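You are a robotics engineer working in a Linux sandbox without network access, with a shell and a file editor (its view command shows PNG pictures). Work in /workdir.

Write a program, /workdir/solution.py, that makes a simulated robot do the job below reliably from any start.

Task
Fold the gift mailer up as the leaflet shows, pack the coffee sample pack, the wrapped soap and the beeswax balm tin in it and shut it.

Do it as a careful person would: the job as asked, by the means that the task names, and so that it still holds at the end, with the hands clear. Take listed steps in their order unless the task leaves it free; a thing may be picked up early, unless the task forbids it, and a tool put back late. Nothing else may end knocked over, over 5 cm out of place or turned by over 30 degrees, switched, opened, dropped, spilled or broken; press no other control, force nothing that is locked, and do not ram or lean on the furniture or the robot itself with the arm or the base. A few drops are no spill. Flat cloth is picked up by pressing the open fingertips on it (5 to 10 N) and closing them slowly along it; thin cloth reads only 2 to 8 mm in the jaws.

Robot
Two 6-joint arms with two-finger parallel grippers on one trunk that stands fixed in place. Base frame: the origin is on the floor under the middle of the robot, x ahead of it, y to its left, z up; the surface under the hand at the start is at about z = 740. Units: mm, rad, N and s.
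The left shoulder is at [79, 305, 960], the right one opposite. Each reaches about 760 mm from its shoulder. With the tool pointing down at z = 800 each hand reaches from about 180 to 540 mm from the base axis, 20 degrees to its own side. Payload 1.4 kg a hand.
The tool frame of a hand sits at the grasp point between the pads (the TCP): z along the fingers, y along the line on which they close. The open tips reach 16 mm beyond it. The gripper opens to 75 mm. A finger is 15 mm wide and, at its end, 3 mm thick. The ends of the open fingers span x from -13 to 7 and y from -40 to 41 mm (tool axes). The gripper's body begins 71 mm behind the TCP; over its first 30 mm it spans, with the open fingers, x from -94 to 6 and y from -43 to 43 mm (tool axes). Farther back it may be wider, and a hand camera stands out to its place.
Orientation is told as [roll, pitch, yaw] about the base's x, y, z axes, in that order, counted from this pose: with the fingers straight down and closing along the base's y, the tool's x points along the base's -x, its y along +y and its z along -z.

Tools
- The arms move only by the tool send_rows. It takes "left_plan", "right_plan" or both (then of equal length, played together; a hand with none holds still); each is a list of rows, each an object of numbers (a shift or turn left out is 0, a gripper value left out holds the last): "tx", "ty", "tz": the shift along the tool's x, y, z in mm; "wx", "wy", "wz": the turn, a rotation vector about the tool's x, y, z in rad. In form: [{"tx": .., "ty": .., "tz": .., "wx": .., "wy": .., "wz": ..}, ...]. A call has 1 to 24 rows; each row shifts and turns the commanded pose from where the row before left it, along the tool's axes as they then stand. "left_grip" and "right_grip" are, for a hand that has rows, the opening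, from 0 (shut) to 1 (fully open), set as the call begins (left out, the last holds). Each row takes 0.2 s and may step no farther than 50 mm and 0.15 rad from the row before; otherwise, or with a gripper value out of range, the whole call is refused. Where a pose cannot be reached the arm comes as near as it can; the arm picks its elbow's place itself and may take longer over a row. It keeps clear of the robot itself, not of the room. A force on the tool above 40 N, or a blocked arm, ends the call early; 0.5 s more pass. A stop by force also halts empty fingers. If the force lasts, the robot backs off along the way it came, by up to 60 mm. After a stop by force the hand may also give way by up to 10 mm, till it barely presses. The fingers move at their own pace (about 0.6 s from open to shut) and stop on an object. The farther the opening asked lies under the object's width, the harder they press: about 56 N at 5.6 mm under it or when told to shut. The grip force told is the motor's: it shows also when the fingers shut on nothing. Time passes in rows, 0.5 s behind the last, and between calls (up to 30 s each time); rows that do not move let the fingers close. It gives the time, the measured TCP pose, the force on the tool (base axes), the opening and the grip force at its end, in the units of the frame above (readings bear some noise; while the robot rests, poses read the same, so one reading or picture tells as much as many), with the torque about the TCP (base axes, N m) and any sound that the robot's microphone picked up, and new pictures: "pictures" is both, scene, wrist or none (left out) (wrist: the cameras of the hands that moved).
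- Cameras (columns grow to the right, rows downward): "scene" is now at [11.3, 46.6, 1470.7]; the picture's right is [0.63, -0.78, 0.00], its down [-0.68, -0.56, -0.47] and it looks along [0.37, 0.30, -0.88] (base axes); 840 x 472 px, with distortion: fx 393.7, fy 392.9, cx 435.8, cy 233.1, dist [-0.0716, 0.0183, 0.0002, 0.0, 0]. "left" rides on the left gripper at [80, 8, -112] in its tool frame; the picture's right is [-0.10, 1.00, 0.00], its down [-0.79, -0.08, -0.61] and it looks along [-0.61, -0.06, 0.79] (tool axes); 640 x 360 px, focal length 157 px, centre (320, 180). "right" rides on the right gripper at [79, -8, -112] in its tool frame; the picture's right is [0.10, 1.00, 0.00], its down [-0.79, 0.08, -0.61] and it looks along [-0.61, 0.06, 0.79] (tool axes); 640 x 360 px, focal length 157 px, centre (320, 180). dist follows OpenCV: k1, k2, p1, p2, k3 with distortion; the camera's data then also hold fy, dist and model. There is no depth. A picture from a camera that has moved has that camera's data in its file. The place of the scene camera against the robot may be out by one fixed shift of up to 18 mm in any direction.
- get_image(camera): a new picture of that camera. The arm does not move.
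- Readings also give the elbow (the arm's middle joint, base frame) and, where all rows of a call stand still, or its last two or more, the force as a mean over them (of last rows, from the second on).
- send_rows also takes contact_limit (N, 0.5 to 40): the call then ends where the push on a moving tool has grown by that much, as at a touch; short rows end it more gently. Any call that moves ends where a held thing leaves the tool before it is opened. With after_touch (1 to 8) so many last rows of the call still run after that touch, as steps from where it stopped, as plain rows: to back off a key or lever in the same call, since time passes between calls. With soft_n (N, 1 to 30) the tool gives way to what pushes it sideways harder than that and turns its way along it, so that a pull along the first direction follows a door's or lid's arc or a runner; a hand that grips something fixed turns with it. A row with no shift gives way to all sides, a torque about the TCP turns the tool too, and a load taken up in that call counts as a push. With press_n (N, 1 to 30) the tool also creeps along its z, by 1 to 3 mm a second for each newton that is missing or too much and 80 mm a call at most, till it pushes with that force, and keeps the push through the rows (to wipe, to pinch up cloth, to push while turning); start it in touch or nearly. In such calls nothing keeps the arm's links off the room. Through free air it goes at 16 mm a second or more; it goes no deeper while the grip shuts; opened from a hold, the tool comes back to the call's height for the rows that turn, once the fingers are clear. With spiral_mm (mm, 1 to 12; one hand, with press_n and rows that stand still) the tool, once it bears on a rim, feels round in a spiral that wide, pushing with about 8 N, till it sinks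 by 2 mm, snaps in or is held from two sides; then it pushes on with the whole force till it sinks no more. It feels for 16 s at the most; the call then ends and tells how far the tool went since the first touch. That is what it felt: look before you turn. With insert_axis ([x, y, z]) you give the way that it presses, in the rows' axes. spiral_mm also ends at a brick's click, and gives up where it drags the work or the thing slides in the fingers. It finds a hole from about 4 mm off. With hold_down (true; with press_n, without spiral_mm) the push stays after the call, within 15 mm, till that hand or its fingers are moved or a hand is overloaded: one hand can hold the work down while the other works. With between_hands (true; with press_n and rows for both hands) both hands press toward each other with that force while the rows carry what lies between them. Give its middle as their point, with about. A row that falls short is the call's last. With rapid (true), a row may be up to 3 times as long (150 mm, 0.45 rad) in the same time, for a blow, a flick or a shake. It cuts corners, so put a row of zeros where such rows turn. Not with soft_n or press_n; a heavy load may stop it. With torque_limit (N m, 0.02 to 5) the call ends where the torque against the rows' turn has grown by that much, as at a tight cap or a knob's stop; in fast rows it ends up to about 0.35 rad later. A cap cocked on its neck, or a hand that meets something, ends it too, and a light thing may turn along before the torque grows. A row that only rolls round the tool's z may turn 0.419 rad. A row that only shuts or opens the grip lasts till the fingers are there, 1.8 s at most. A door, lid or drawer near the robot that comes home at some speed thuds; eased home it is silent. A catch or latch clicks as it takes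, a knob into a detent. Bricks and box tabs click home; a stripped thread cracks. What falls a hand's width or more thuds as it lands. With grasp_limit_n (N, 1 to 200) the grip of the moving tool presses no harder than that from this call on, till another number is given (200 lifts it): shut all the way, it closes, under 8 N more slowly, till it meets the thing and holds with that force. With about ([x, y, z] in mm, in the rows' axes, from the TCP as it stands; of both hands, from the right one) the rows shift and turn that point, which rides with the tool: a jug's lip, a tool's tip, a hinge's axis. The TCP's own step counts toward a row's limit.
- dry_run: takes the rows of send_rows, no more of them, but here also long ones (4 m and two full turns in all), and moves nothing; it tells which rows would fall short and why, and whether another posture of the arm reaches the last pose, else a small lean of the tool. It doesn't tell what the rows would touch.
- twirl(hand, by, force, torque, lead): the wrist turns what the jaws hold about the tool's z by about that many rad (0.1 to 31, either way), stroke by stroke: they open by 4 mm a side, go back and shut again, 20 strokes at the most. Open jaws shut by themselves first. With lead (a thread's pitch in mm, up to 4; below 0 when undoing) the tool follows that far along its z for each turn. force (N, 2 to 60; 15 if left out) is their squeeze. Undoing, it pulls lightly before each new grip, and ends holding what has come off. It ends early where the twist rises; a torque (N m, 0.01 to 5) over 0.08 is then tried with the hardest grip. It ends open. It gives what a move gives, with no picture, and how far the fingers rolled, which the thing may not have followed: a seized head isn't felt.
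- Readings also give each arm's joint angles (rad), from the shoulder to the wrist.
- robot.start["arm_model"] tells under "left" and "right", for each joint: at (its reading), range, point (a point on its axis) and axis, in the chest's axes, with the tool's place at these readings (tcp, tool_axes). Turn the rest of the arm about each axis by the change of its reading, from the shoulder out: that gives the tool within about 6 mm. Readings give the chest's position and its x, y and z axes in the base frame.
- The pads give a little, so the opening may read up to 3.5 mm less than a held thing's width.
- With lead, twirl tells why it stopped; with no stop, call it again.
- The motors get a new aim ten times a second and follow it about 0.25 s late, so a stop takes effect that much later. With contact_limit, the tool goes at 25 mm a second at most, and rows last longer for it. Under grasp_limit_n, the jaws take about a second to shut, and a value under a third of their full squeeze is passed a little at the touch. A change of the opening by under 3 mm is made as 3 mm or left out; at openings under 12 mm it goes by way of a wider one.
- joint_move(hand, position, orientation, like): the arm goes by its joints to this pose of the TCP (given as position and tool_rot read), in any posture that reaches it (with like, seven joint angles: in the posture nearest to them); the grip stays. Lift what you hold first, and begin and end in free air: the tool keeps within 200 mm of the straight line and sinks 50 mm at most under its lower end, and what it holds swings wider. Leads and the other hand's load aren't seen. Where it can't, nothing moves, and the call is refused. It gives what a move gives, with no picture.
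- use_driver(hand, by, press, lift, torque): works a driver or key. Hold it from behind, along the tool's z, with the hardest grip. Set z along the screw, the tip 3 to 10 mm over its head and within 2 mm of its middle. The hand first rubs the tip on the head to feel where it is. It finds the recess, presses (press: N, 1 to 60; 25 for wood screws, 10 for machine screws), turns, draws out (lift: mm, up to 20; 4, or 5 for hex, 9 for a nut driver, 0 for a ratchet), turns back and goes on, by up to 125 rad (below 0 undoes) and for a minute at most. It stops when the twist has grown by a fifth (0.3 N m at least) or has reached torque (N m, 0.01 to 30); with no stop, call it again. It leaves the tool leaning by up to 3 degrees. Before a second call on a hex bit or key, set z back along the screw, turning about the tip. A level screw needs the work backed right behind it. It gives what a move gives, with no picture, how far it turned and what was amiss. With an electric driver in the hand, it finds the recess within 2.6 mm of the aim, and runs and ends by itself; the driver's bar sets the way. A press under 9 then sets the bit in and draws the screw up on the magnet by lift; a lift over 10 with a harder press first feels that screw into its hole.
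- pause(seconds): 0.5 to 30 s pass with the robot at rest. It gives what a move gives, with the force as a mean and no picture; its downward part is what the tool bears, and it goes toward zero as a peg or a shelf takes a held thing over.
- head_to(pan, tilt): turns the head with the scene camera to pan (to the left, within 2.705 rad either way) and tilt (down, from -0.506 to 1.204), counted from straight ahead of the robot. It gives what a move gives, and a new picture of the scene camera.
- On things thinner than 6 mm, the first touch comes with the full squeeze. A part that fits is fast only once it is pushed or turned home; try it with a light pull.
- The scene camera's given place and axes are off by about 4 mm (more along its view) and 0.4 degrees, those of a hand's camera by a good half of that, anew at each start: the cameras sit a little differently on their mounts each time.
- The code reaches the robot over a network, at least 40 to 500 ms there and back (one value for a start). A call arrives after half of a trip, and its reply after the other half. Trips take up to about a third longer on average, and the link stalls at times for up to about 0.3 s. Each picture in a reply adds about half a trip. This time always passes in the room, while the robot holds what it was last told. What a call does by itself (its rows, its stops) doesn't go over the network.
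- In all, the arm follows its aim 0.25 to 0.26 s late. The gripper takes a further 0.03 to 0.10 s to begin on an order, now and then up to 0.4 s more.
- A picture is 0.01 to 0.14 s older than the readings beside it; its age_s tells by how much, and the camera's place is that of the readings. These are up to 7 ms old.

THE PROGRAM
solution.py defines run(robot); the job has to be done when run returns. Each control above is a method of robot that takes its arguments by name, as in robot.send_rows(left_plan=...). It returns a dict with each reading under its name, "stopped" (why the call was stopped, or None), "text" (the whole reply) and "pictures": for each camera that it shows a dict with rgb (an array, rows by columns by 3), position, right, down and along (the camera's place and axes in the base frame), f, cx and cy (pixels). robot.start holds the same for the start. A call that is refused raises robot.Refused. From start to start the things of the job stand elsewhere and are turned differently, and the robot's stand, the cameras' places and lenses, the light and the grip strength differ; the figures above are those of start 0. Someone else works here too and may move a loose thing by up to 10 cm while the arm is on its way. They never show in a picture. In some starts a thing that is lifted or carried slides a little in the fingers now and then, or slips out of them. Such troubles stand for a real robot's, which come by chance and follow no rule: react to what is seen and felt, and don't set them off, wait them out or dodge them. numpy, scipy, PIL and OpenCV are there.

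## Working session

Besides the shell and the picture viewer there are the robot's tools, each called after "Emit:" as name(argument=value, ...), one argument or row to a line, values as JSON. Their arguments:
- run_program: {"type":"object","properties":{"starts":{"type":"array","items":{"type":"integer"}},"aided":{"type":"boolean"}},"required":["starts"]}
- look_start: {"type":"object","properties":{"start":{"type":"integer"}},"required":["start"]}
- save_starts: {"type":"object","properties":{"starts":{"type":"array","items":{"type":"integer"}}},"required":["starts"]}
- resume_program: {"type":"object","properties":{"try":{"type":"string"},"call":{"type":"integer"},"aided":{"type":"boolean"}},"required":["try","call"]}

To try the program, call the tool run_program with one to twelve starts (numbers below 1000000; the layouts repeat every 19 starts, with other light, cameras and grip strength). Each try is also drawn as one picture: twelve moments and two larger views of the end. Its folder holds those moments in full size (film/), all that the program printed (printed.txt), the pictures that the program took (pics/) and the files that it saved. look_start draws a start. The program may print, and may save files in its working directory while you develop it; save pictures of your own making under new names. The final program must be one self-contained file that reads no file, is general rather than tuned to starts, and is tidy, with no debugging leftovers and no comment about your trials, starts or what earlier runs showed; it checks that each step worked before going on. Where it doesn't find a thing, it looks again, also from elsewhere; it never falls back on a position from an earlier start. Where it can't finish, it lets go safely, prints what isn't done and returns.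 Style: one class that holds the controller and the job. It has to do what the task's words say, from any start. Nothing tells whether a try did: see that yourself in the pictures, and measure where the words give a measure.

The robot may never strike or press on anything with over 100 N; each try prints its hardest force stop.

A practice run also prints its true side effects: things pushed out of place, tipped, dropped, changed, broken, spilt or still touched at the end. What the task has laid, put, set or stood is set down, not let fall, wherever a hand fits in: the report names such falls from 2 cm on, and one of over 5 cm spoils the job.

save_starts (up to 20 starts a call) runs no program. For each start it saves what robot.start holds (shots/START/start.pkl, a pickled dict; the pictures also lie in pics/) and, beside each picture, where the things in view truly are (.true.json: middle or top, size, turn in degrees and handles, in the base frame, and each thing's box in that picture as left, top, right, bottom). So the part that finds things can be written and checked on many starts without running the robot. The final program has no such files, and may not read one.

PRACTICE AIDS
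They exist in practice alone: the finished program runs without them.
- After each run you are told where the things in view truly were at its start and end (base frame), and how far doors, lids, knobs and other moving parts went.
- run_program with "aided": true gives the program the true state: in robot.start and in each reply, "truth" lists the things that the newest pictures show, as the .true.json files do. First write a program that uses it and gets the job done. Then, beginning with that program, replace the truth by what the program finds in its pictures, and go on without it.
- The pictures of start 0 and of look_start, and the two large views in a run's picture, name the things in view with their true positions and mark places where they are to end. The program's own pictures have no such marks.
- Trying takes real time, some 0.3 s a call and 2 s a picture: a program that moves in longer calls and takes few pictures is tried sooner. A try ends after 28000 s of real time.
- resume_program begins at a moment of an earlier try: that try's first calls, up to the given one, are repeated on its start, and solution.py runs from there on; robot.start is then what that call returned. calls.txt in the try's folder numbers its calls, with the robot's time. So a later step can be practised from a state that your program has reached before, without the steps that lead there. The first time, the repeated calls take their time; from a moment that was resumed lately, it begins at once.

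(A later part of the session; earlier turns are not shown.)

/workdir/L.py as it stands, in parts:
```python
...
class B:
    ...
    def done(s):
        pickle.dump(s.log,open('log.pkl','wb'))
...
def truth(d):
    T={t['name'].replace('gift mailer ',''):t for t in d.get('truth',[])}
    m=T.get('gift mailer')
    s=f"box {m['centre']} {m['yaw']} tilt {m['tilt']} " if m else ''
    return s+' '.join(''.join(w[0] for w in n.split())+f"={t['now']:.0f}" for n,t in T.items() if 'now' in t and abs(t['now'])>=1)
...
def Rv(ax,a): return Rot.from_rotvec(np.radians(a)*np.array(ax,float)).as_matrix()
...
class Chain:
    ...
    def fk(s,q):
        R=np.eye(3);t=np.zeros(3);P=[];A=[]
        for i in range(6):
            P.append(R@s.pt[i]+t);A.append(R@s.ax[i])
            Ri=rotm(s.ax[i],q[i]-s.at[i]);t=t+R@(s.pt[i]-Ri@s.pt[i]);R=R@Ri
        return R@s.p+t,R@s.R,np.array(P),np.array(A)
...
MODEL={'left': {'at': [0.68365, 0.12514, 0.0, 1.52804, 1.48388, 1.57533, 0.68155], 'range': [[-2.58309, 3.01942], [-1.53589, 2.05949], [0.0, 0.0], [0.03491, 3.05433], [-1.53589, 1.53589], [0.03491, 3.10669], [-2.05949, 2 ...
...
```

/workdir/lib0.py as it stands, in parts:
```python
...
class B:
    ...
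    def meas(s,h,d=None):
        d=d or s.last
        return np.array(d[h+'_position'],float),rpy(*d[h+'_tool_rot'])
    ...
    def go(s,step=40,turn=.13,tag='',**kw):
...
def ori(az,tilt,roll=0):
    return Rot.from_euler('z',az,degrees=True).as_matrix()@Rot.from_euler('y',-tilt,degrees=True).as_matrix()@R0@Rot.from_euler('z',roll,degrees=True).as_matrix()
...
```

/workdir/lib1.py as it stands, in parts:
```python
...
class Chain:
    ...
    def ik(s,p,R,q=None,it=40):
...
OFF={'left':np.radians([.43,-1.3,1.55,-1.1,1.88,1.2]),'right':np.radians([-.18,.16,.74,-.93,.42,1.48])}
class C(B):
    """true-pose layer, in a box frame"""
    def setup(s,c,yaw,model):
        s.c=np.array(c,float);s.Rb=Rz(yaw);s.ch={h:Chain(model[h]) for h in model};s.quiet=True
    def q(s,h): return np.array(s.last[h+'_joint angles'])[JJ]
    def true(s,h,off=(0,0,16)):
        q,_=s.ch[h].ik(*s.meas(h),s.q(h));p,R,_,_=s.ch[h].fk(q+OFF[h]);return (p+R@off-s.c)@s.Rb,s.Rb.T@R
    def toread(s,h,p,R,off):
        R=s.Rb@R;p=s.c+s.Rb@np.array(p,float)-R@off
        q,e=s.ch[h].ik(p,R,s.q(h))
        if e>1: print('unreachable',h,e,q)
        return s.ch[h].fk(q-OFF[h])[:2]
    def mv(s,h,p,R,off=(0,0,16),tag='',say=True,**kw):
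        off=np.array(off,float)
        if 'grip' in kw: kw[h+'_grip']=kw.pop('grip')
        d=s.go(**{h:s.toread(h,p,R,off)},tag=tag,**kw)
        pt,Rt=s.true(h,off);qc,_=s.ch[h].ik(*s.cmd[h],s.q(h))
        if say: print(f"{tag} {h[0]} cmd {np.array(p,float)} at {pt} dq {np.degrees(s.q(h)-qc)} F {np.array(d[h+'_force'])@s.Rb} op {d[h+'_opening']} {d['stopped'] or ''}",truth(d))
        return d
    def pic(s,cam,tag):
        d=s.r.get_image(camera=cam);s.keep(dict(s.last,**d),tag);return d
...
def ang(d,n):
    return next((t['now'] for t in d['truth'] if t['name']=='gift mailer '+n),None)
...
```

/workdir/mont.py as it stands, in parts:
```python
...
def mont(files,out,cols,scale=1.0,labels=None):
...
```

View /workdir/v/leaf.png

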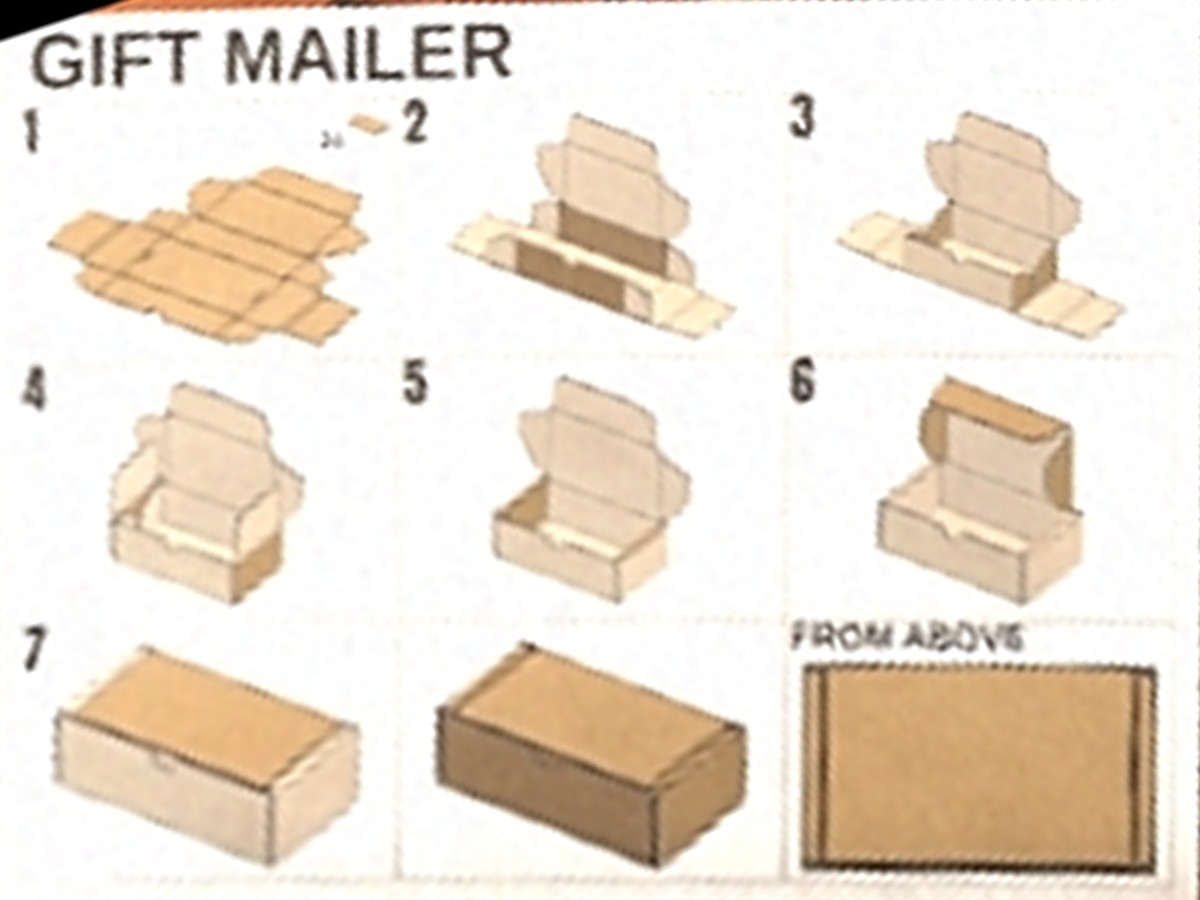

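```bash
cd /workdir; python -c "
import json,glob
f=glob.glob('shots/17/pics/*scene*.true.json')[0]
for t in json.load(open(f))['things']: print(json.dumps(t)[:400])
"
```

```text
{"name": "gift mailer", "centre": [367.0, 133.0, 741.0], "size": [176.0, 98.0, 3.0], "yaw": -81.0, "tilt": 0, "foot_top_z": [740.0, 743.0], "box": [337, 214, 418, 265]}
{"name": "coffee sample pack", "centre": [437.0, -128.0, 756.0], "size": [45.0, 70.0, 17.0], "yaw": -81.0, "tilt": 0, "foot_top_z": [748.0, 765.0], "box": [478, 194, 503, 224]}
{"name": "gift mailer inside", "top": [371.0, 134.0, 743.0], "size": [132.0, 71.0], "yaw": -81.0}
{"name": "wrapped soap", "centre": [351.0, -141.0, 756.0], "size": [54.0, 36.0, 17.0], "yaw": -81.0, "tilt": 0, "foot_top_z": [748.0, 765.0], "box": [485, 232, 513, 253]}
{"name": "beeswax balm tin", "centre": [279.0, -152.0, 756.0], "size": [40.0, 40.0, 17.0], "yaw": -81.0, "tilt": 0, "foot_top_z": [748.0, 765.0], "box": [496, 263, 516, 283]}
{"name": "goods board", "centre": [363.0, -139.0, 744.0], "size": [110.0, 260.0, 8.0], "yaw": -81.0, "tilt": 0, "foot_top_z": [740.0, 748.0], "box": [463, 189, 535, 300]}
{"name": "gift mailer front wall", "centre": [293.0, 122.0, 741.0], "moves": "turns", "axis": [-0.15, 0.99, 0.0], "pivot": [319.0, 126.0, 741.0], "now": 0.0, "shut_open": [90.0, 0.0], "box": [340, 254, 420, 288]}
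{"name": "gift mailer right inner wall", "centre": [393.0, -39.0, 741.0], "handles": [[396.0, -57.0, 741.0]], "moves": "turns", "axis": [-0.99, -0.15, 0.0], "pivot": [389.0, -13.0, 741.0], "now": 0.0, "shut_open": [90.0, 0.0], "box": [438, 211, 466, 248]}
{"name": "gift mailer right front ear", "centre": [310.0, 17.0, 741.0], "handles": [[316.0, 2.0, 741.0]], "moves": "turns", "axis": [-0.99, -0.15, 0.0], "pivot": [304.0, 38.0, 741.0], "now": -0.0, "shut_open": [90.0, 0.0], "box": [416, 252, 438, 275]}
{"name": "gift mailer right wall top", "centre": [389.0, -10.0, 741.0], "moves": "turns", "axis": [-0.99, -0.15, 0.0], "pivot": [388.0, -7.0, 741.0], "now": -0.0, "shut_open": [90.0, 0.0], "box": [435, 213, 444, 249]}
{"name": "gift mailer left front ear", "centre": [278.0, 227.0, 741.0], "handles": [[279.0, 243.0, 741.0]], "moves": "turns", "axis": [0.99, 0.15, 0.0], "pivot": [279.0, 205.0, 741.0], "now": -0.0, "shut_open": [90.0, 0.0], "box": [319, 265, 341, 287]}
{"name": "gift mailer right outer wall", "centre": [384.0, 19.0, 741.0], "moves": "turns", "axis": [-0.99, -0.15, 0.0], "pivot": [380.0, 46.0, 741.0], "now": -0.0, "shut_open": [90.0, 0.0], "box": [413, 211, 442, 254]}
{"name": "gift mailer left outer wall", "centre": [349.0, 247.0, 741.0], "moves": "turns", "axis": [0.99, 0.15, 0.0], "pivot": [354.0, 220.0, 741.0], "now": -0.0, "shut_open": [90.0, 0.0], "box": [314, 225, 338, 266]}
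{"name": "gift mailer left wall top", "centre": [345.0, 276.0, 741.0], "moves": "turns", "axis": [0.99, 0.15, 0.0], "pivot": [346.0, 273.0, 741.0], "now": -0.0, "shut_open": [90.0, 0.0], "box": [312, 230, 314, 246]}
{"name": "gift mailer back wall", "centre": [442.0, 144.0, 741.0], "moves": "turns", "axis": [0.15, -0.99, 0.0], "pivot": [415.0, 140.0, 741.0], "now": -0.0, "shut_open": [90.0, 0.0], "box": [338, 196, 411, 225]}
{"name": "gift mailer right back ear", "centre": [456.0, 39.0, 741.0], "handles": [[455.0, 23.0, 741.0]], "moves": "turns", "axis": [-0.99, -0.15, 0.0], "pivot": [455.0, 61.0, 741.0], "now": 0.0, "shut_open": [90.0, 0.0], "box": [408, 196, 430, 214]}
```

```bash
cd /workdir && cat > e5.py <<'E'
def run(robot):
    b=C(robot);b.setup([0,0,740.],0,robot.start['arm_model']);rng=np.random.default_rng(0);out=[]
    def rec(tag):
        d=b.last
        for h in('left','right'):
            qc,_=b.ch[h].ik(*b.cmd[h],b.q(h));qm,_=b.ch[h].ik(*b.meas(h),b.q(h))
            out.append((tag,h,qc,qm,np.array(d[h+'_force']),np.array(d[h+'_wrist_torque']),b.q(h)))
    for k in range(14):
        P={}
        for h,sg in(('left',1),('right',-1)):
            P[h]=(np.array([rng.uniform(300,450),sg*rng.uniform(190,300),rng.uniform(830,900)]),ori(-sg*rng.uniform(0,40),rng.uniform(0,35),rng.uniform(-40,40)))
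        b.go(**P);rec('big')
        for j in range(4):
            s=[3,6,12,20][j]
            P={h:(P[h][0]+rng.normal(0,s/1.7,3),P[h][1]) for h in P}
            b.go(**P,n=2);rec('s%d'%s)
        if k%4==0:
            b.last=robot.pause(seconds=2);rec('pause')
    pickle.dump(out,open('fr.pkl','wb'))
E
cat lib0.py lib1.py e5.py > solution.py
```

```text
(no output)
```

Emit:
run_program(
  starts=[17,5],
)

```text
start 17: the program ran to its end; ended at 109 s after 74 calls; force stops 0; side effects: none; picture: runs/014_start17/film.png
truly, at the start (base frame, mm): gift mailer middle [367.0, 133.0, 741.0], turned -81.0 degrees; coffee sample pack middle [437.0, -128.0, 756.0], turned -81.0 degrees; gift mailer inside top [371.0, 134.0, 743.0], turned -81.0 degrees; wrapped soap middle [351.0, -141.0, 756.0], turned -81.0 degrees; beeswax balm tin middle [279.0, -152.0, 756.0], turned -81.0 degrees; goods board middle [363.0, -139.0, 744.0], turned -81.0 degrees; gift mailer front wall middle [293.0, 122.0, 741.0], turned to 0.0 degrees (shut 90.0, open 0.0); gift mailer right inner wall middle [393.0, -39.0, 741.0], turned to 0.0 degrees (shut 90.0, open 0.0); gift mailer right front ear middle [310.0, 17.0, 741.0], turned to -0.0 degrees (shut 90.0, open 0.0); gift mailer right wall top middle [389.0, -10.0, 741.0], turned to -0.0 degrees (shut 90.0, open 0.0); gift mailer left front ear middle [278.0, 227.0, 741.0], turned to -0.0 degrees (shut 90.0, open 0.0); gift mailer right outer wall middle [384.0, 19.0, 741.0], turned to -0.0 degrees (shut 90.0, open 0.0); gift mailer left outer wall middle [349.0, 247.0, 741.0], turned to -0.0 degrees (shut 90.0, open 0.0); gift mailer left wall top middle [345.0, 276.0, 741.0], turned to -0.0 degrees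 (shut 90.0, open 0.0); gift mailer back wall middle [442.0, 144.0, 741.0], turned to -0.0 degrees (shut 90.0, open 0.0); gift mailer right back ear middle [456.0, 39.0, 741.0], turned to 0.0 degrees (shut 90.0, open 0.0)
truly, at the end (base frame, mm): gift mailer middle [367.0, 133.0, 741.0], turned -81.0 degrees; coffee sample pack middle [437.0, -128.0, 756.0], turned -81.0 degrees; gift mailer inside top [371.0, 134.0, 743.0], turned -81.0 degrees; wrapped soap middle [351.0, -141.0, 756.0], turned -81.0 degrees; beeswax balm tin middle [279.0, -152.0, 756.0], turned -81.0 degrees; gift mailer left back ear middle [424.0, 249.0, 741.0], turned to 0.0 degrees (shut 90.0, open 0.0); gift mailer left outer wall middle [349.0, 247.0, 741.0], turned to -0.0 degrees (shut 90.0, open 0.0); gift mailer left wall top middle [345.0, 276.0, 741.0], turned to -0.0 degrees (shut 90.0, open 0.0); gift mailer left inner wall middle [341.0, 305.0, 741.0], turned to -0.0 degrees (shut 90.0, open 0.0); gift mailer left lid wing middle [500.0, 251.0, 741.0], turned to 0.0 degrees (shut 90.0, open 0.0); gift mailer back wall middle [442.0, 144.0, 741.0], turned to -0.0 degrees (shut 90.0, open 0.0); goods board middle [363.0, -139.0, 744.0], turned -81.0 degrees; gift mailer left front ear middle [278.0, 227.0, 741.0], turned to -0.0 degrees (shut 90.0, open 0.0); gift mailer lid middle [515.0, 156.0, 741.0], turned to -0.0 degrees (shut 90.0, open 0.0); gift mailer front wall middle [293.0, 122.0, 741.0], turned to 0.0 degrees (shut 90.0, open 0.0); gift mailer right inner wall middle [393.0, -39.0, 741.0], turned to 0.0 degrees (shut 90.0, open 0.0)
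truly, parts that move: gift mailer front wall turns from 90 (shut) to 0 (open) degrees: 0 at the start, 0 to 0 on the way, 0 at the end; gift mailer right inner wall turns from 90 (shut) to 0 (open) degrees: 0 at the start, 0 to 0 on the way, 0 at the end; gift mailer right front ear turns from 90 (shut) to 0 (open) degrees: -0 at the start, -0 to -0 on the way, -0 at the end; gift mailer right wall top turns from 90 (shut) to 0 (open) degrees: -0 at the start, -0 to -0 on the way, -0 at the end; gift mailer left front ear turns from 90 (shut) to 0 (open) degrees: -0 at the start, -0 to -0 on the way, -0 at the end; gift mailer right outer wall turns from 90 (shut) to 0 (open) degrees: -0 at the start, -0 to -0 on the way, -0 at the end; gift mailer left outer wall turns from 90 (shut) to 0 (open) degrees: -0 at the start, -0 to -0 on the way, -0 at the end; gift mailer left wall top turns from 90 (shut) to 0 (open) degrees: -0 at the start, -0 to -0 on the way, -0 at the end

start 5: the program ran to its end; ended at 105 s after 74 calls; force stops 0; side effects: none; picture: runs/014_start5/film.png
truly, at the start (base frame, mm): gift mailer middle [506.0, 123.0, 741.0], turned -73.0 degrees; coffee sample pack middle [518.0, -233.0, 756.0], turned -87.0 degrees; gift mailer inside top [509.0, 124.0, 743.0], turned -73.0 degrees; wrapped soap middle [431.0, -237.0, 756.0], turned -87.0 degrees; beeswax balm tin middle [358.0, -241.0, 756.0], turned -87.0 degrees; goods board middle [443.0, -237.0, 744.0], turned -87.0 degrees; gift mailer front wall middle [433.0, 101.0, 741.0], turned to 0.0 degrees (shut 90.0, open 0.0); gift mailer left front ear middle [404.0, 203.0, 741.0], turned to -0.0 degrees (shut 90.0, open 0.0); gift mailer right front ear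 middle [465.0, 0.0, 741.0], turned to -0.0 degrees (shut 90.0, open 0.0); gift mailer left outer wall middle [473.0, 233.0, 741.0], turned to -0.0 degrees (shut 90.0, open 0.0); gift mailer right outer wall middle [538.0, 13.0, 741.0], turned to -0.0 degrees (shut 90.0, open 0.0); gift mailer right inner wall middle [555.0, -44.0, 741.0], turned to 0.0 degrees (shut 90.0, open 0.0); gift mailer left wall top middle [464.0, 262.0, 741.0], turned to -0.0 degrees (shut 90.0, open 0.0); gift mailer right wall top middle [547.0, -16.0, 741.0], turned to -0.0 degrees (shut 90.0, open 0.0); gift mailer left inner wall middle [456.0, 289.0, 741.0], turned to -0.0 degrees (shut 90.0, open 0.0); gift mailer back wall middle [578.0, 145.0, 741.0], turned to -0.0 degrees (shut 90.0, open 0.0)
truly, at the end (base frame, mm): gift mailer middle [506.0, 123.0, 741.0], turned -73.0 degrees; coffee sample pack middle [518.0, -233.0, 756.0], turned -87.0 degrees; gift mailer inside top [509.0, 124.0, 743.0], turned -73.0 degrees; wrapped soap middle [431.0, -237.0, 756.0], turned -87.0 degrees; beeswax balm tin middle [358.0, -241.0, 756.0], turned -87.0 degrees; gift mailer left front ear middle [404.0, 203.0, 741.0], turned to -0.0 degrees (shut 90.0, open 0.0); gift mailer left wall top middle [464.0, 262.0, 741.0], turned to -0.0 degrees (shut 90.0, open 0.0); gift mailer left outer wall middle [473.0, 233.0, 741.0], turned to -0.0 degrees (shut 90.0, open 0.0); gift mailer left inner wall middle [456.0, 289.0, 741.0], turned to -0.0 degrees (shut 90.0, open 0.0); goods board middle [443.0, -237.0, 744.0], turned -87.0 degrees; gift mailer front wall middle [433.0, 101.0, 741.0], turned to 0.0 degrees (shut 90.0, open 0.0); gift mailer left back ear middle [546.0, 246.0, 741.0],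 turned to 0.0 degrees (shut 90.0, open 0.0); gift mailer back wall middle [578.0, 145.0, 741.0], turned to -0.0 degrees (shut 90.0, open 0.0); gift mailer left lid wing middle [622.0, 258.0, 741.0], turned to 0.0 degrees (shut 90.0, open 0.0); gift mailer right front ear middle [465.0, 0.0, 741.0], turned to -0.0 degrees (shut 90.0, open 0.0); gift mailer right inner wall middle [555.0, -44.0, 741.0], turned to 0.0 degrees (shut 90.0, open 0.0)
truly, parts that move: gift mailer front wall turns from 90 (shut) to 0 (open) degrees: 0 at the start, 0 to 0 on the way, 0 at the end; gift mailer left front ear turns from 90 (shut) to 0 (open) degrees: -0 at the start, -0 to -0 on the way, -0 at the end; gift mailer right front ear turns from 90 (shut) to 0 (open) degrees: -0 at the start, -0 to -0 on the way, -0 at the end; gift mailer left outer wall turns from 90 (shut) to 0 (open) degrees: -0 at the start, -0 to -0 on the way, -0 at the end; gift mailer right outer wall turns from 90 (shut) to 0 (open) degrees: -0 at the start, -0 to -0 on the way, -0 at the end; gift mailer right inner wall turns from 90 (shut) to 0 (open) degrees: 0 at the start, 0 to 0 on the way, 0 at the end; gift mailer left wall top turns from 90 (shut) to 0 (open) degrees: -0 at the start, -0 to -0 on the way, -0 at the end; gift mailer right wall top turns from 90 (shut) to 0 (open) degrees: -0 at the start, -0 to -0 on the way, -0 at the end
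```

```bash
cd /workdir && cat > fr.py <<'E'
import pickle,numpy as np
from L import *
np.set_printoptions(precision=2,suppress=True,linewidth=200)
import matplotlib;matplotlib.use('Agg');import matplotlib.pyplot as plt
fig,ax=plt.subplots(4,6,figsize=(16,9));row=0
for s in (17,5):
    D=pickle.load(open(f'runs/014_start{s}/fr.pkl','rb'))
    for h in('left','right'):
        ch=Chain(MODEL[h])
        R=[d for d in D if d[1]==h];qc=np.array([d[2] for d in R]);qm=np.array([d[3] for d in R]);tg=np.array([d[0] for d in R])
        e=np.degrees(qm-qc)[1:];dq=np.degrees(qc[1:]-qm[:-1]);p=tg[1:]=='pause'
        T=[]
        for d in R:
            pp,_,P,A=ch.fk(d[3]);J=np.r_[np.cross(A,pp-P).T/1000,A.T];T.append(J.T@np.r_[d[4],d[5]])
        T=np.array(T)[1:]
        print(s,h,'tau sd',T.std(0),'corr',np.array([np.corrcoef(T[:,j],e[:,j])[0,1] for j in range(6)]),'slope',np.array([np.polyfit(np.radians(e[:,j]),T[:,j],1)[0] for j in range(6)]))
        for j in range(6):
            ax[row,j].plot(np.arcsinh(dq[~p,j]),e[~p,j],'.');ax[row,j].plot(np.arcsinh(dq[p,j]),e[p,j],'r.');ax[row,j].grid()
        row+=1
plt.tight_layout();plt.savefig('v/a.png',dpi=80)
E
python fr.py
```

```text
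Traceback (most recent call last):
  File "/workdir/fr.py", line 4, in <module>
    import matplotlib;matplotlib.use('Agg');import matplotlib.pyplot as plt
    ^^^^^^^^^^^^^^^^^
ModuleNotFoundError: No module named 'matplotlib'
```

```bash
cd /workdir && cat > plot.py <<'E'
import numpy as np,cv2
def panel(series,w=260,h=200,title='',lines=False):
    im=np.full((h,w,3),255,np.uint8);X=np.concatenate([np.ravel(s[0]) for s in series]);Y=np.concatenate([np.ravel(s[1]) for s in series])
    x0,x1,y0,y1=X.min(),X.max()+1e-9,Y.min(),Y.max()+1e-9
    f=lambda x,y:(int(30+(x-x0)/(x1-x0)*(w-40)),int(h-15-(y-y0)/(y1-y0)*(h-35)))
    if x0<0<x1: cv2.line(im,f(0,y0),f(0,y1),(200,200,200))
    if y0<0<y1: cv2.line(im,f(x0,0),f(x1,0),(200,200,200))
    C=[(200,0,0),(0,0,220),(0,150,0),(150,0,150),(0,140,200),(100,100,0)]
    for i,s in enumerate(series):
        pts=[f(x,y) for x,y in zip(s[0],s[1])]
        for p in pts: cv2.circle(im,p,2,C[i%6],-1)
        if lines: cv2.polylines(im,[np.array(pts)],False,C[i%6])
    for t,p in((f'{y1:.2g}',(0,22)),(f'{y0:.2g}',(0,h-15)),(f'{x0:.3g}',(25,h-3)),(f'{x1:.3g}',(w-40,h-3)),(title,(60,12))): cv2.putText(im,t,p,0,.38,(0,0,0))
    return im
E
python - <<'E'
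s=open('/workdir/fr.py').read()
s=s.replace("import matplotlib;matplotlib.use('Agg');import matplotlib.pyplot as plt","from plot import panel;from mont import mont").replace("fig,ax=plt.subplots(4,6,figsize=(16,9));row=0","ims=[];row=0")
s=s.replace("ax[row,j].plot(np.arcsinh(dq[~p,j]),e[~p,j],'.');ax[row,j].plot(np.arcsinh(dq[p,j]),e[p,j],'r.');ax[row,j].grid()","ims.append(panel([(np.arcsinh(dq[~p,j]),e[~p,j]),(np.arcsinh(dq[p,j]),e[p,j])],title=f'{s} {h} j{j+1}'))").replace("plt.tight_layout();plt.savefig('v/a.png',dpi=80)","mont(ims,'v/a.png',6)")
open('/workdir/fr.py','w').write(s)
E
python fr.py
```

```text
17 left tau sd [0.18 0.33 0.89 0.6  0.09 0.07] corr [-0.12 -0.29  0.51 -0.01 -0.08  0.1 ] slope [ -7.03 -12.96  68.76  -0.68  -1.91   2.05]
17 right tau sd [0.22 0.36 0.88 0.57 0.11 0.06] corr [ 0.24 -0.23  0.56 -0.29  0.08  0.15] slope [ 16.31 -14.6   81.55 -27.33   2.01   2.23]
5 left tau sd [0.21 0.32 0.85 0.57 0.12 0.07] corr [ 0.29 -0.26  0.58 -0.1  -0.11  0.46] slope [ 19.55 -14.41  85.9  -12.3   -2.89   6.66]
5 right tau sd [0.22 0.36 0.86 0.53 0.11 0.07] corr [-0.08 -0.36  0.41 -0.09  0.09  0.29] slope [ -4.97 -24.83  69.04  -7.76   1.9    3.69]
```

View /workdir/v/a.png

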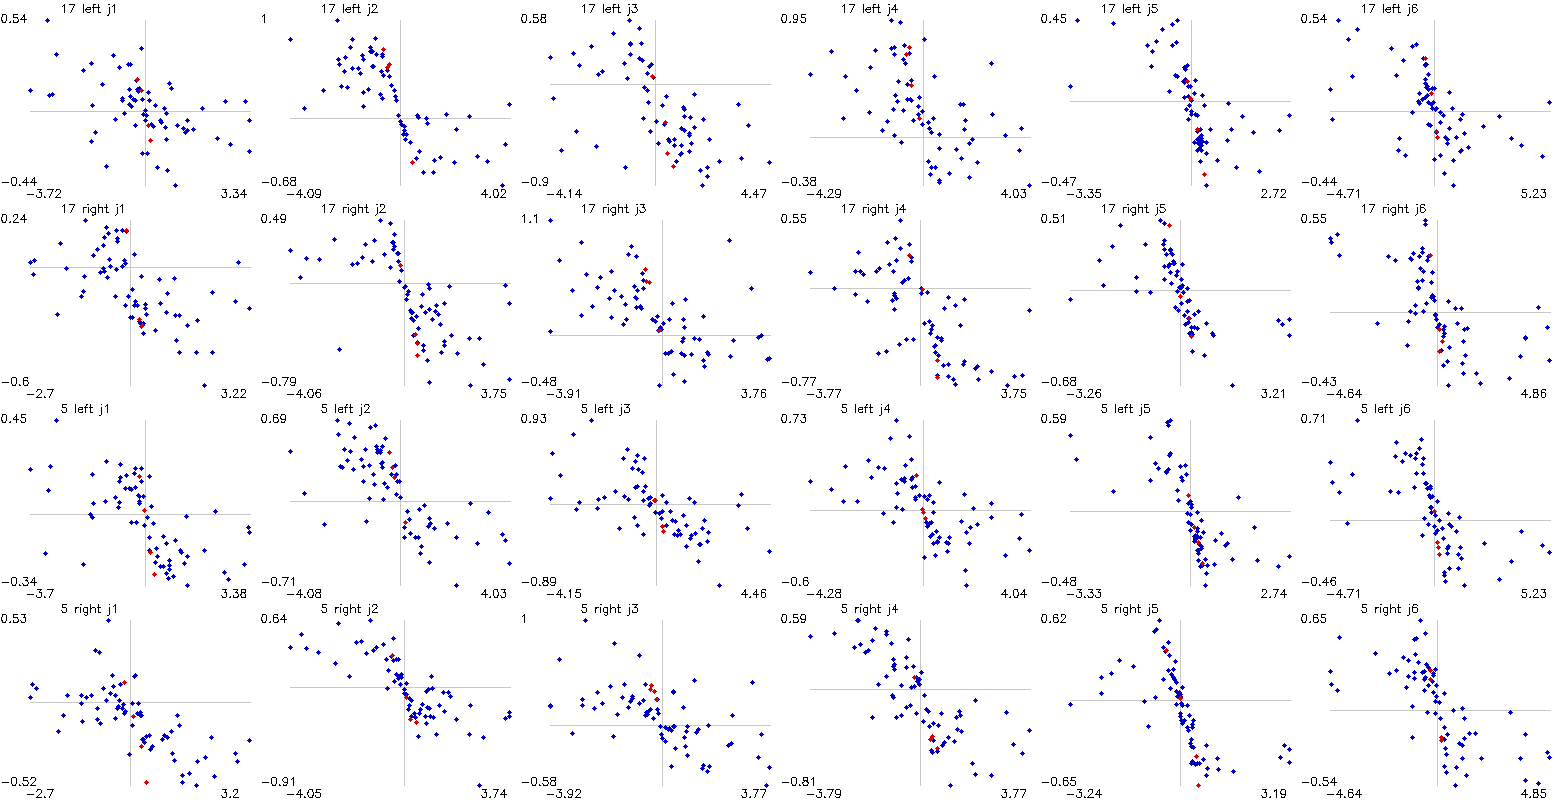

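```bash
cd /workdir && cat > fr2.py <<'E'
import pickle,numpy as np
from L import *
np.set_printoptions(precision=2,suppress=True,linewidth=200)
for s in (17,5):
    D=pickle.load(open(f'runs/014_start{s}/fr.pkl','rb'))
    for h in('left','right'):
        ch=Chain(MODEL[h])
        R=[d for d in D if d[1]==h];qc=np.array([d[2] for d in R]);qm=np.array([d[3] for d in R]);qr=np.array([d[6] for d in R]);tg=np.array([d[0] for d in R])
        print(s,h,'pose-vs-joint',np.degrees(qm-qr).mean(0),np.degrees(qm-qr).std(0))
        E=np.array([ch.fk(a)[0]-ch.fk(b)[0] for a,b in zip(qm,qc)]);E2=np.array([ch.fk(a)[0]-ch.fk(b)[0] for a,b in zip(qm,qr)])
        print('  cart err mean',E.mean(0),'sd',E.std(0),'pose-joint',E2.mean(0),E2.std(0))
        if s==17 and h=='left':
            for k in range(1,14): print(tg[k],np.degrees(qc[k]-qc[k-1]),np.degrees(qr[k]-qr[k-1]),np.degrees(qr[k]-qc[k]),np.degrees(qm[k]-qr[k]),E[k])
E
python fr2.py
```

```text
17 left pose-vs-joint [ 0.01 -0.02  0.01 -0.01  0.    0.01] [0.05 0.04 0.05 0.06 0.06 0.05]
  cart err mean [ 0.11 -0.27 -0.2 ] sd [1.62 1.1  1.74] pose-joint [-0.02 -0.06  0.06] [0.27 0.24 0.26]
s3 [ 0.33 -0.37  1.1  -0.68  0.15  0.3 ] [ 0.23  0.    0.92 -0.69  0.11  0.  ] [ 0.1   0.   -0.31  0.42  0.15  0.06] [-0.03 -0.06  0.11 -0.13  0.05 -0.  ] [0.36 0.01 1.03]
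s6 [-0.75  0.08  0.05 -0.23 -0.34 -0.67] [-0.8   0.    0.11 -0.29 -0.17 -0.57] [ 0.05 -0.08 -0.25  0.37  0.32  0.16] [ 0.02 -0.05  0.06 -0.06 -0.01 -0.11] [0.41 0.33 1.38]
s12 [-0.51  1.89 -0.89 -1.07 -0.23 -0.46] [-0.34  1.6  -0.11 -1.2  -0.11 -0.34] [ 0.21 -0.37  0.53  0.24  0.44  0.27] [ 0.07 -0.03 -0.02 -0.01 -0.01  0.04] [-3.47  0.45 -0.17]
s20 [ 1.19 -1.62  2.64 -0.85  0.54  1.07] [ 1.03 -0.74  1.78 -0.74  0.11  0.8 ] [ 0.06  0.51 -0.33  0.34  0.01  0.01] [ 0.08  0.03 -0.05  0.11  0.1   0.11] [-0.59 -0.37 -1.69]
pause [ 0.  0. -0.  0. -0.  0.] [ 0.   -0.06  0.    0.    0.    0.  ] [ 0.06  0.45 -0.33  0.34  0.01  0.01] [ 0.07  0.08 -0.01  0.08  0.1   0.1 ] [-0.69 -0.27 -1.79]
big [-20.53  -7.96 -12.81  28.46 -14.11  16.15] [-20.4   -8.14 -12.26  27.85 -14.04  15.93] [ 0.19  0.27  0.22 -0.27  0.09 -0.21] [-0.06  0.01  0.07 -0.11 -0.01  0.05] [-0.37 -0.34 -2.58]
s3 [-0.43  0.64 -0.85  0.24 -0.14 -0.41] [-0.63  0.11 -0.63  0.06 -0.06 -0.23] [-0.01 -0.25  0.44 -0.46  0.18 -0.03] [ 0.05  0.01 -0.07  0.11 -0.07 -0.05] [-0.35  0.14 -0.31]
s6 [-0.28 -1.07  0.78  0.31 -0.09 -0.27] [-0.29 -0.52  0.23  0.4  -0.11 -0.29] [-0.01  0.3  -0.12 -0.37  0.16 -0.05] [-0.07 -0.05  0.01  0.   -0.05 -0.03] [ 1.89  0.84 -0.53]
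s12 [ 1.59 -1.57 -1.27  2.71  0.53  1.51] [ 1.49 -1.78 -0.8   3.04  0.17  1.38] [-0.12  0.1   0.35 -0.04 -0.2  -0.18] [-0.01  0.03  0.01  0.03 -0.1  -0.05] [-2.02  0.   -2.32]
s20 [-2.86  3.65 -5.68  2.28 -0.95 -2.71] [-2.98  3.09 -5.73  2.41 -0.69 -2.75] [-0.24 -0.45  0.31  0.08  0.06 -0.22] [ 0.06  0.01  0.03 -0.01 -0.01 -0.01] [-1.75  1.27  0.65]
big [  7.36  -4.91  19.21 -16.35   1.21 -49.32] [  7.39  -4.13  18.51 -15.7    1.03 -49.1 ] [-0.2   0.33 -0.39  0.72 -0.12 -0.01] [ 0.01 -0.    0.02 -0.03 -0.1  -0.04] [-1.05  0.5  -0.61]
s3 [ 0.42  0.16  0.43 -0.62  0.15  0.39] [ 0.63  0.    0.23 -0.63  0.17  0.29] [ 0.01  0.17 -0.59  0.71 -0.1  -0.11] [ 0.01  0.02  0.04 -0.05  0.08  0.09] [ 0.42 -0.18  1.06]
s6 [-1.22 -0.53  0.8  -0.17 -0.44 -1.14] [-0.92 -0.4   1.09 -0.17 -0.11 -0.69] [ 0.31  0.3  -0.3   0.72  0.22  0.34] [ 0.02 -0.1   0.08 -0.09  0.11  0.04] [-1.73 -0.84 -0.52]
17 right pose-vs-joint [-0.02  0.01 -0.02  0.02  0.01 -0.02] [0.04 0.04 0.05 0.05 0.05 0.05]
  cart err mean [-0.12 -0.6  -0.08] sd [1.12 1.1  1.5 ] pose-joint [ 0.02 -0.14  0.02] [0.25 0.23 0.22]
5 left pose-vs-joint [-0.01 -0.   -0.01  0.01 -0.   -0.01] [0.04 0.05 0.06 0.07 0.05 0.06]
  cart err mean [-0.08  0.01 -0.38] sd [1.35 1.13 1.36] pose-joint [-0.    0.05  0.02] [0.27 0.23 0.28]
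5 right pose-vs-joint [-0.    0.02 -0.01 -0.02 -0.01 -0.02] [0.04 0.05 0.06 0.06 0.05 0.06]
  cart err mean [-0.14 -0.37 -0.24] sd [1.15 1.03 1.48] pose-joint [ 0.13  0.02 -0.02] [0.24 0.25 0.29]
```

```bash
cd /workdir && python - <<'E'
s=open('lib1.py').read()
old=s[s.index("    def toread"):s.index("    def pic")]
new='''    def toread(s,h,p,R,off,F=(0,0,0)):
        R=s.Rb@R;tip=s.c+s.Rb@np.array(p,float);p=tip-R@off
        q,e=s.ch[h].ik(p,R,s.q(h))
        if e>1: print('unreachable',h,e,q)
        _,_,P,A=s.ch[h].fk(q);tau=np.cross(A,tip-P)@(s.Rb@np.array(F,float))/1000
        return s.ch[h].fk(q-OFF[h]+tau/KJ)[:2]
    def mv(s,h,p,R,off=(0,0,16),tag='',say=True,F=(0,0,0),**kw):
        off=np.array(off,float)
        if 'grip' in kw: kw[h+'_grip']=kw.pop('grip')
        d=s.go(**{h:s.toread(h,p,R,off,F)},tag=tag,**kw)
        pt,Rt=s.true(h,off);qc,_=s.ch[h].ik(*s.cmd[h],s.q(h))
        pp,_,P,A=s.ch[h].fk(s.q(h));tau=np.r_[np.cross(A,pp-P).T/1000,A.T].T@np.r_[d[h+'_force'],d[h+'_wrist_torque']]
        d['dq']=s.q(h)-qc;d['tau']=tau
        if say: print(f"{tag} {h[0]} cmd {np.array(p,float)} at {pt} rot {np.degrees(Rot.from_matrix(Rt@R.T).as_rotvec())} F {np.array(d[h+'_force'])@s.Rb} {d['stopped'] or ''}",truth(d))
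        return d
'''
s=s.replace(old,new).replace("class C(B):","KJ=np.array([80,80,80,12,12,12.])\nclass C(B):")
open('lib1.py','w').write(s)
E
cat > e6.py <<'E'
def run(robot):
    b=C(robot);b.setup([367,133,740.],-81,MODEL);Rb=b.Rb
    RL=Rb.T@Rv([1,0,0],-10)@ori(-45,25)
    b.mv('left',(-45,15,40),RL,grip=0,say=False)
    A=(0,37.5,16)
    def RR(lean): return Rv([1,0,0],lean)@Rb.T@ori(99,22)
    b.mv('right',(70,-110,120),RR(15),A,grip=1,pictures='both',say=False)
    b.mv('left',(-45,15,3),RL,step=10,tag='L')
    for F in((0,0,-10),(0,0,-20),(4,0,-20),(0,4,-20),(0,0,-25)):
        d=b.mv('left',(-45,15,3),RL,F=F,n=3,tag='L');print('   ',np.degrees(d['dq']),d['tau'],d['tau']/d['dq'])
    R=RR(12)
    b.mv('right',(70,-109,15),R,A,say=False)
    b.mv('right',(70,-107,0),R,A,F=(0,0,-1.5),step=8,tag='down')
    d=b.mv('right',(70,-102,0),R,A,F=(0,8,-1),tag='in',step=10);print('   ',np.degrees(d['dq']),d['tau'],d['tau']/d['dq'])
    for a,f in ((3,2),(8,3),(15,3),(25,2),(35,0)):
        r=np.radians(a);u=np.array([0,np.cos(r),-np.sin(r)]);n=np.array([0,np.sin(r),np.cos(r)])
        d=b.mv('right',np.array([70,-49,1])-53*u,R,A,F=8*u+f*n,tag='up',n=2)
    b.pic('right','x')
    if ang(d,'front wall')>10:
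      d=b.mv('right',(70,-110,25),R,A,tag='back',step=15)
      for y,z in ((-60,20),(-50,28),(-35,28),(-15,28),(5,25)):
        d=b.mv('right',(70,-105,z),R,A,say=False)
        d=b.mv('right',(70,y,z),R,A,tag='push',step=15)
        b.pic('right','x')
        d=b.mv('right',(70,-105,z),R,A,tag='back',step=15)
        print(truth(robot.pause(seconds=5)))
    b.done()
E
cat lib0.py lib1.py e6.py > solution.py; cat lib0.py lib1.py > L.py
```

```text
(no output)
```

Emit:
run_program(
  starts=[17],
  aided=true,
)

```text
start 17: the program ran to its end; ended at 26 s after 17 calls; force stops 0; side effects: parcel box is still touched; picture: runs/015_start17/film.png
truly, at the start (base frame, mm): gift mailer middle [367.0, 133.0, 741.0], turned -81.0 degrees; coffee sample pack middle [437.0, -128.0, 756.0], turned -81.0 degrees; gift mailer inside top [371.0, 134.0, 743.0], turned -81.0 degrees; wrapped soap middle [351.0, -141.0, 756.0], turned -81.0 degrees; beeswax balm tin middle [279.0, -152.0, 756.0], turned -81.0 degrees; goods board middle [363.0, -139.0, 744.0], turned -81.0 degrees; gift mailer front wall middle [293.0, 122.0, 741.0], turned to 0.0 degrees (shut 90.0, open 0.0); gift mailer right inner wall middle [393.0, -39.0, 741.0], turned to 0.0 degrees (shut 90.0, open 0.0); gift mailer right front ear middle [310.0, 17.0, 741.0], turned to -0.0 degrees (shut 90.0, open 0.0); gift mailer right wall top middle [389.0, -10.0, 741.0], turned to -0.0 degrees (shut 90.0, open 0.0); gift mailer left front ear middle [278.0, 227.0, 741.0], turned to -0.0 degrees (shut 90.0, open 0.0); gift mailer right outer wall middle [384.0, 19.0, 741.0], turned to -0.0 degrees (shut 90.0, open 0.0); gift mailer left outer wall middle [349.0, 247.0, 741.0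], turned to -0.0 degrees (shut 90.0, open 0.0); gift mailer left wall top middle [345.0, 276.0, 741.0], turned to -0.0 degrees (shut 90.0, open 0.0); gift mailer back wall middle [442.0, 144.0, 741.0], turned to -0.0 degrees (shut 90.0, open 0.0); gift mailer right back ear middle [456.0, 39.0, 741.0], turned to 0.0 degrees (shut 90.0, open 0.0)
truly, at the end (base frame, mm): gift mailer middle [367.0, 133.0, 741.0], turned -81.0 degrees; coffee sample pack middle [437.0, -128.0, 756.0], turned -81.0 degrees; gift mailer inside top [371.0, 134.0, 743.0], turned -81.0 degrees; wrapped soap middle [351.0, -141.0, 756.0], turned -81.0 degrees; beeswax balm tin middle [279.0, -152.0, 756.0], turned -81.0 degrees; gift mailer left outer wall middle [350.0, 247.0, 742.0], turned to 0.0 degrees (shut 90.0, open 0.0); gift mailer right outer wall middle [385.0, 19.0, 741.0], turned to 0.0 degrees (shut 90.0, open 0.0); gift mailer right front ear middle [310.0, 17.0, 742.0], turned to 0.0 degrees (shut 90.0, open 0.0); gift mailer back wall middle [442.0, 144.0, 741.0], turned to 0.0 degrees (shut 90.0, open 0.0); gift mailer left back ear middle [424.0, 249.0, 742.0], turned to 0.0 degrees (shut 90.0, open 0.0); gift mailer right wall top middle [389.0, -10.0, 742.0], turned to -0.0 degrees (shut 90.0, open 0.0); gift mailer left wall top middle [345.0, 276.0, 742.0], turned to -0.0 degrees (shut 90.0, open 0.0); gift mailer front wall middle [293.0, 122.0, 742.0], turned to 0.0 degrees (shut 90.0, open 0.0); gift mailer left front ear middle [278.0, 226.0, 742.0], turned to 0.0 degrees (shut 90.0, open 0.0); gift mailer right inner wall middle [393.0, -39.0, 742.0], turned to -0.0 degrees (shut 90.0, open 0.0); gift mailer right back ear middle [456.0, 39.0, 742.0], turned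 to 0.0 degrees (shut 90.0, open 0.0)
truly, parts that move: gift mailer front wall turns from 90 (shut) to 0 (open) degrees: 0 at the start, 0 to 0 on the way, 0 at the end; gift mailer right inner wall turns from 90 (shut) to 0 (open) degrees: 0 at the start, 0 to 0 on the way, -0 at the end; gift mailer right front ear turns from 90 (shut) to 0 (open) degrees: -0 at the start, -0 to -0 on the way, 0 at the end; gift mailer right wall top turns from 90 (shut) to 0 (open) degrees: -0 at the start, -0 to -0 on the way, -0 at the end; gift mailer left front ear turns from 90 (shut) to 0 (open) degrees: -0 at the start, -0 to -0 on the way, 0 at the end; gift mailer right outer wall turns from 90 (shut) to 0 (open) degrees: -0 at the start, -0 to -0 on the way, 0 at the end; gift mailer left outer wall turns from 90 (shut) to 0 (open) degrees: -0 at the start, -0 to -0 on the way, 0 at the end; gift mailer left wall top turns from 90 (shut) to 0 (open) degrees: -0 at the start, -0 to -0 on the way, -0 at the end
L l cmd [-45.  15.   3.] at [-44.2  15.6   6.8] rot [0.2 0.1 0.1] F [-0.5 -4.2  5. ]  box [367.0, 133.0, 741.0] -81.0 tilt 0 
L l cmd [-45.  15.   3.] at [-45.7  15.1   5.2] rot [-0.1 -0.   0.1] F [-0.8  0.4 14.1]  box [367.0, 133.0, 741.0] -81.0 tilt 0 
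    [-0.2 -2.7 -1.5 -2.8 -2.3  0.3] [-0.3 -4.4 -2.9 -0.9 -0.5  0. ] [ 86.8  93.5 107.5  18.5  11.4   5.3]
L l cmd [-45.  15.   3.] at [-46.9  13.4   3.6] rot [-0.4  0.2  0. ] F [-1.5 -0.7 23. ]  box [367.0, 133.0, 741.0] -81.0 tilt 0 
    [-0.2 -4.8 -2.9 -5.9 -4.4  0.5] [-0.3 -6.9 -4.  -1.1 -0.8  0.1] [91.4 81.5 80.  10.7 10.9 12.9]
L l cmd [-45.  15.   3.] at [-44.   13.3   4.6] rot [-0.3 -0.5 -0.1] F [-5.5 -1.7 22.3]  box [367.0, 133.0, 741.0] -81.0 tilt 0 
    [-0.9 -4.6 -2.3 -4.7 -2.   0.2] [-1.4 -6.2 -2.9 -0.6 -0.3  0.1] [85.4 77.3 71.9  6.9  9.4 25. ]
L l cmd [-45.  15.   3.] at [-45.8  15.2   4.6] rot [ 0.3 -0.4  0.5] F [-1.6 -3.3 21.1]  box [367.0, 133.0, 741.0] -81.0 tilt 0 
    [ 0.2 -4.4 -1.1 -2.7 -6.1  1.5] [ 0.1 -5.8 -2.5 -0.4 -1.   0.2] [ 28.7  75.6 127.9   9.3   9.4   6.4]
L l cmd [-45.  15.   3.] at [-47.1   9.4   2.2] rot [-0.7  0.   0.4] F [-1.5  0.7 25.4]  box [367.0, 133.0, 741.0] -81.0 tilt 0 
    [-0.1 -6.  -2.8 -8.2 -5.6  1. ] [-0.6 -7.8 -4.9 -1.5 -0.9  0.1] [346.1  74.8 101.5  10.5   9.2   7.1]
down r cmd [  70. -107.    0.] at [  74.  -109.5    1.1] rot [-0.5 -0.8  0.1] F [-1.8 -0.2  3.2]  box [367.0, 133.0, 741.0] -81.0 tilt 0 
in r cmd [  70. -102.    0.] at [ 61.6 -52.4  17.9] rot [ 9.7  2.2 -2.5] F [ 2.6 -2.3  1.4]  box [367.0, 133.0, 741.0] -81.0 tilt 0 
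    [ 0.2 -0.2  0.3  0.2 -0.2 -0. ] [-0.1 -0.1  0.9  0.6  0.   0. ] [-20.3  30.9 155.  159.8  -5.6 -77.4]
up r cmd [  70.  -101.9    3.8] at [ 57.3 -46.7  24.9] rot [10.8  3.2 -2.8] F [ 0.7  0.5 -1.1]  box [367.0, 133.0, 741.0] -81.0 tilt 0 
up r cmd [  70.  -101.5    8.4] at [ 53.8 -42.3  33.9] rot [11.4  4.  -2.8] F [-3.8  3.4 -2.3]  box [367.0, 133.0, 741.0] -81.0 tilt 0 
up r cmd [  70.  -100.2   14.7] at [ 56.  -43.   36.8] rot [11.3  3.5 -2.7] F [ 0.4 -0.8 -2.7]  box [367.0, 133.0, 741.0] -81.0 tilt 0 
up r cmd [ 70.  -97.   23.4] at [ 63.  -46.8  37.4] rot [ 9.7  1.9 -2.8] F [-1.2  1.  -0.1]  box [367.0, 133.0, 741.0] -81.0 tilt 0 
up r cmd [ 70.  -92.4  31.4] at [ 73.2 -58.   32.5] rot [ 6.7 -0.3 -2. ] F [ 3.1 -3.2 -0.4]  box [367.0, 133.0, 741.0] -81.0 tilt 0
```

```bash
cd /workdir && sed -i 's/KJ=np.array(\[80,80,80,12,12,12.\])/KJ=np.array([80,80,80,10,10,10.])/' lib1.py && python - <<'E'
s=open('e6.py').read()
a=s.index("    for F in((0,0,-10)");c=s.index("    for a,f in")
s=s[:a]+'''    d=b.mv('left',(-45,15,4),RL,F=(0,0,-22),n=3,tag='L')
    R=RR(12)
    b.mv('right',(70,-109,15),R,A,say=False)
    b.mv('right',(70,-106,-1),R,A,F=(0,0,-1),step=8,tag='down')
    b.mv('right',(70,-102,-1),R,A,F=(0,2.5,-2),tag='in',step=8)
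    b.mv('right',(70,-102,0),R,A,F=(0,5,-3),tag='in',step=8)
    b.mv('right',(70,-102,0),R,A,F=(0,7,-2),tag='in',step=8)
'''+s[c:].replace("F=8*u","F=7*u")
open('e6.py','w').write(s)
E
cat lib0.py lib1.py e6.py > solution.py; cat lib0.py lib1.py > L.py
```

```text
(no output)
```

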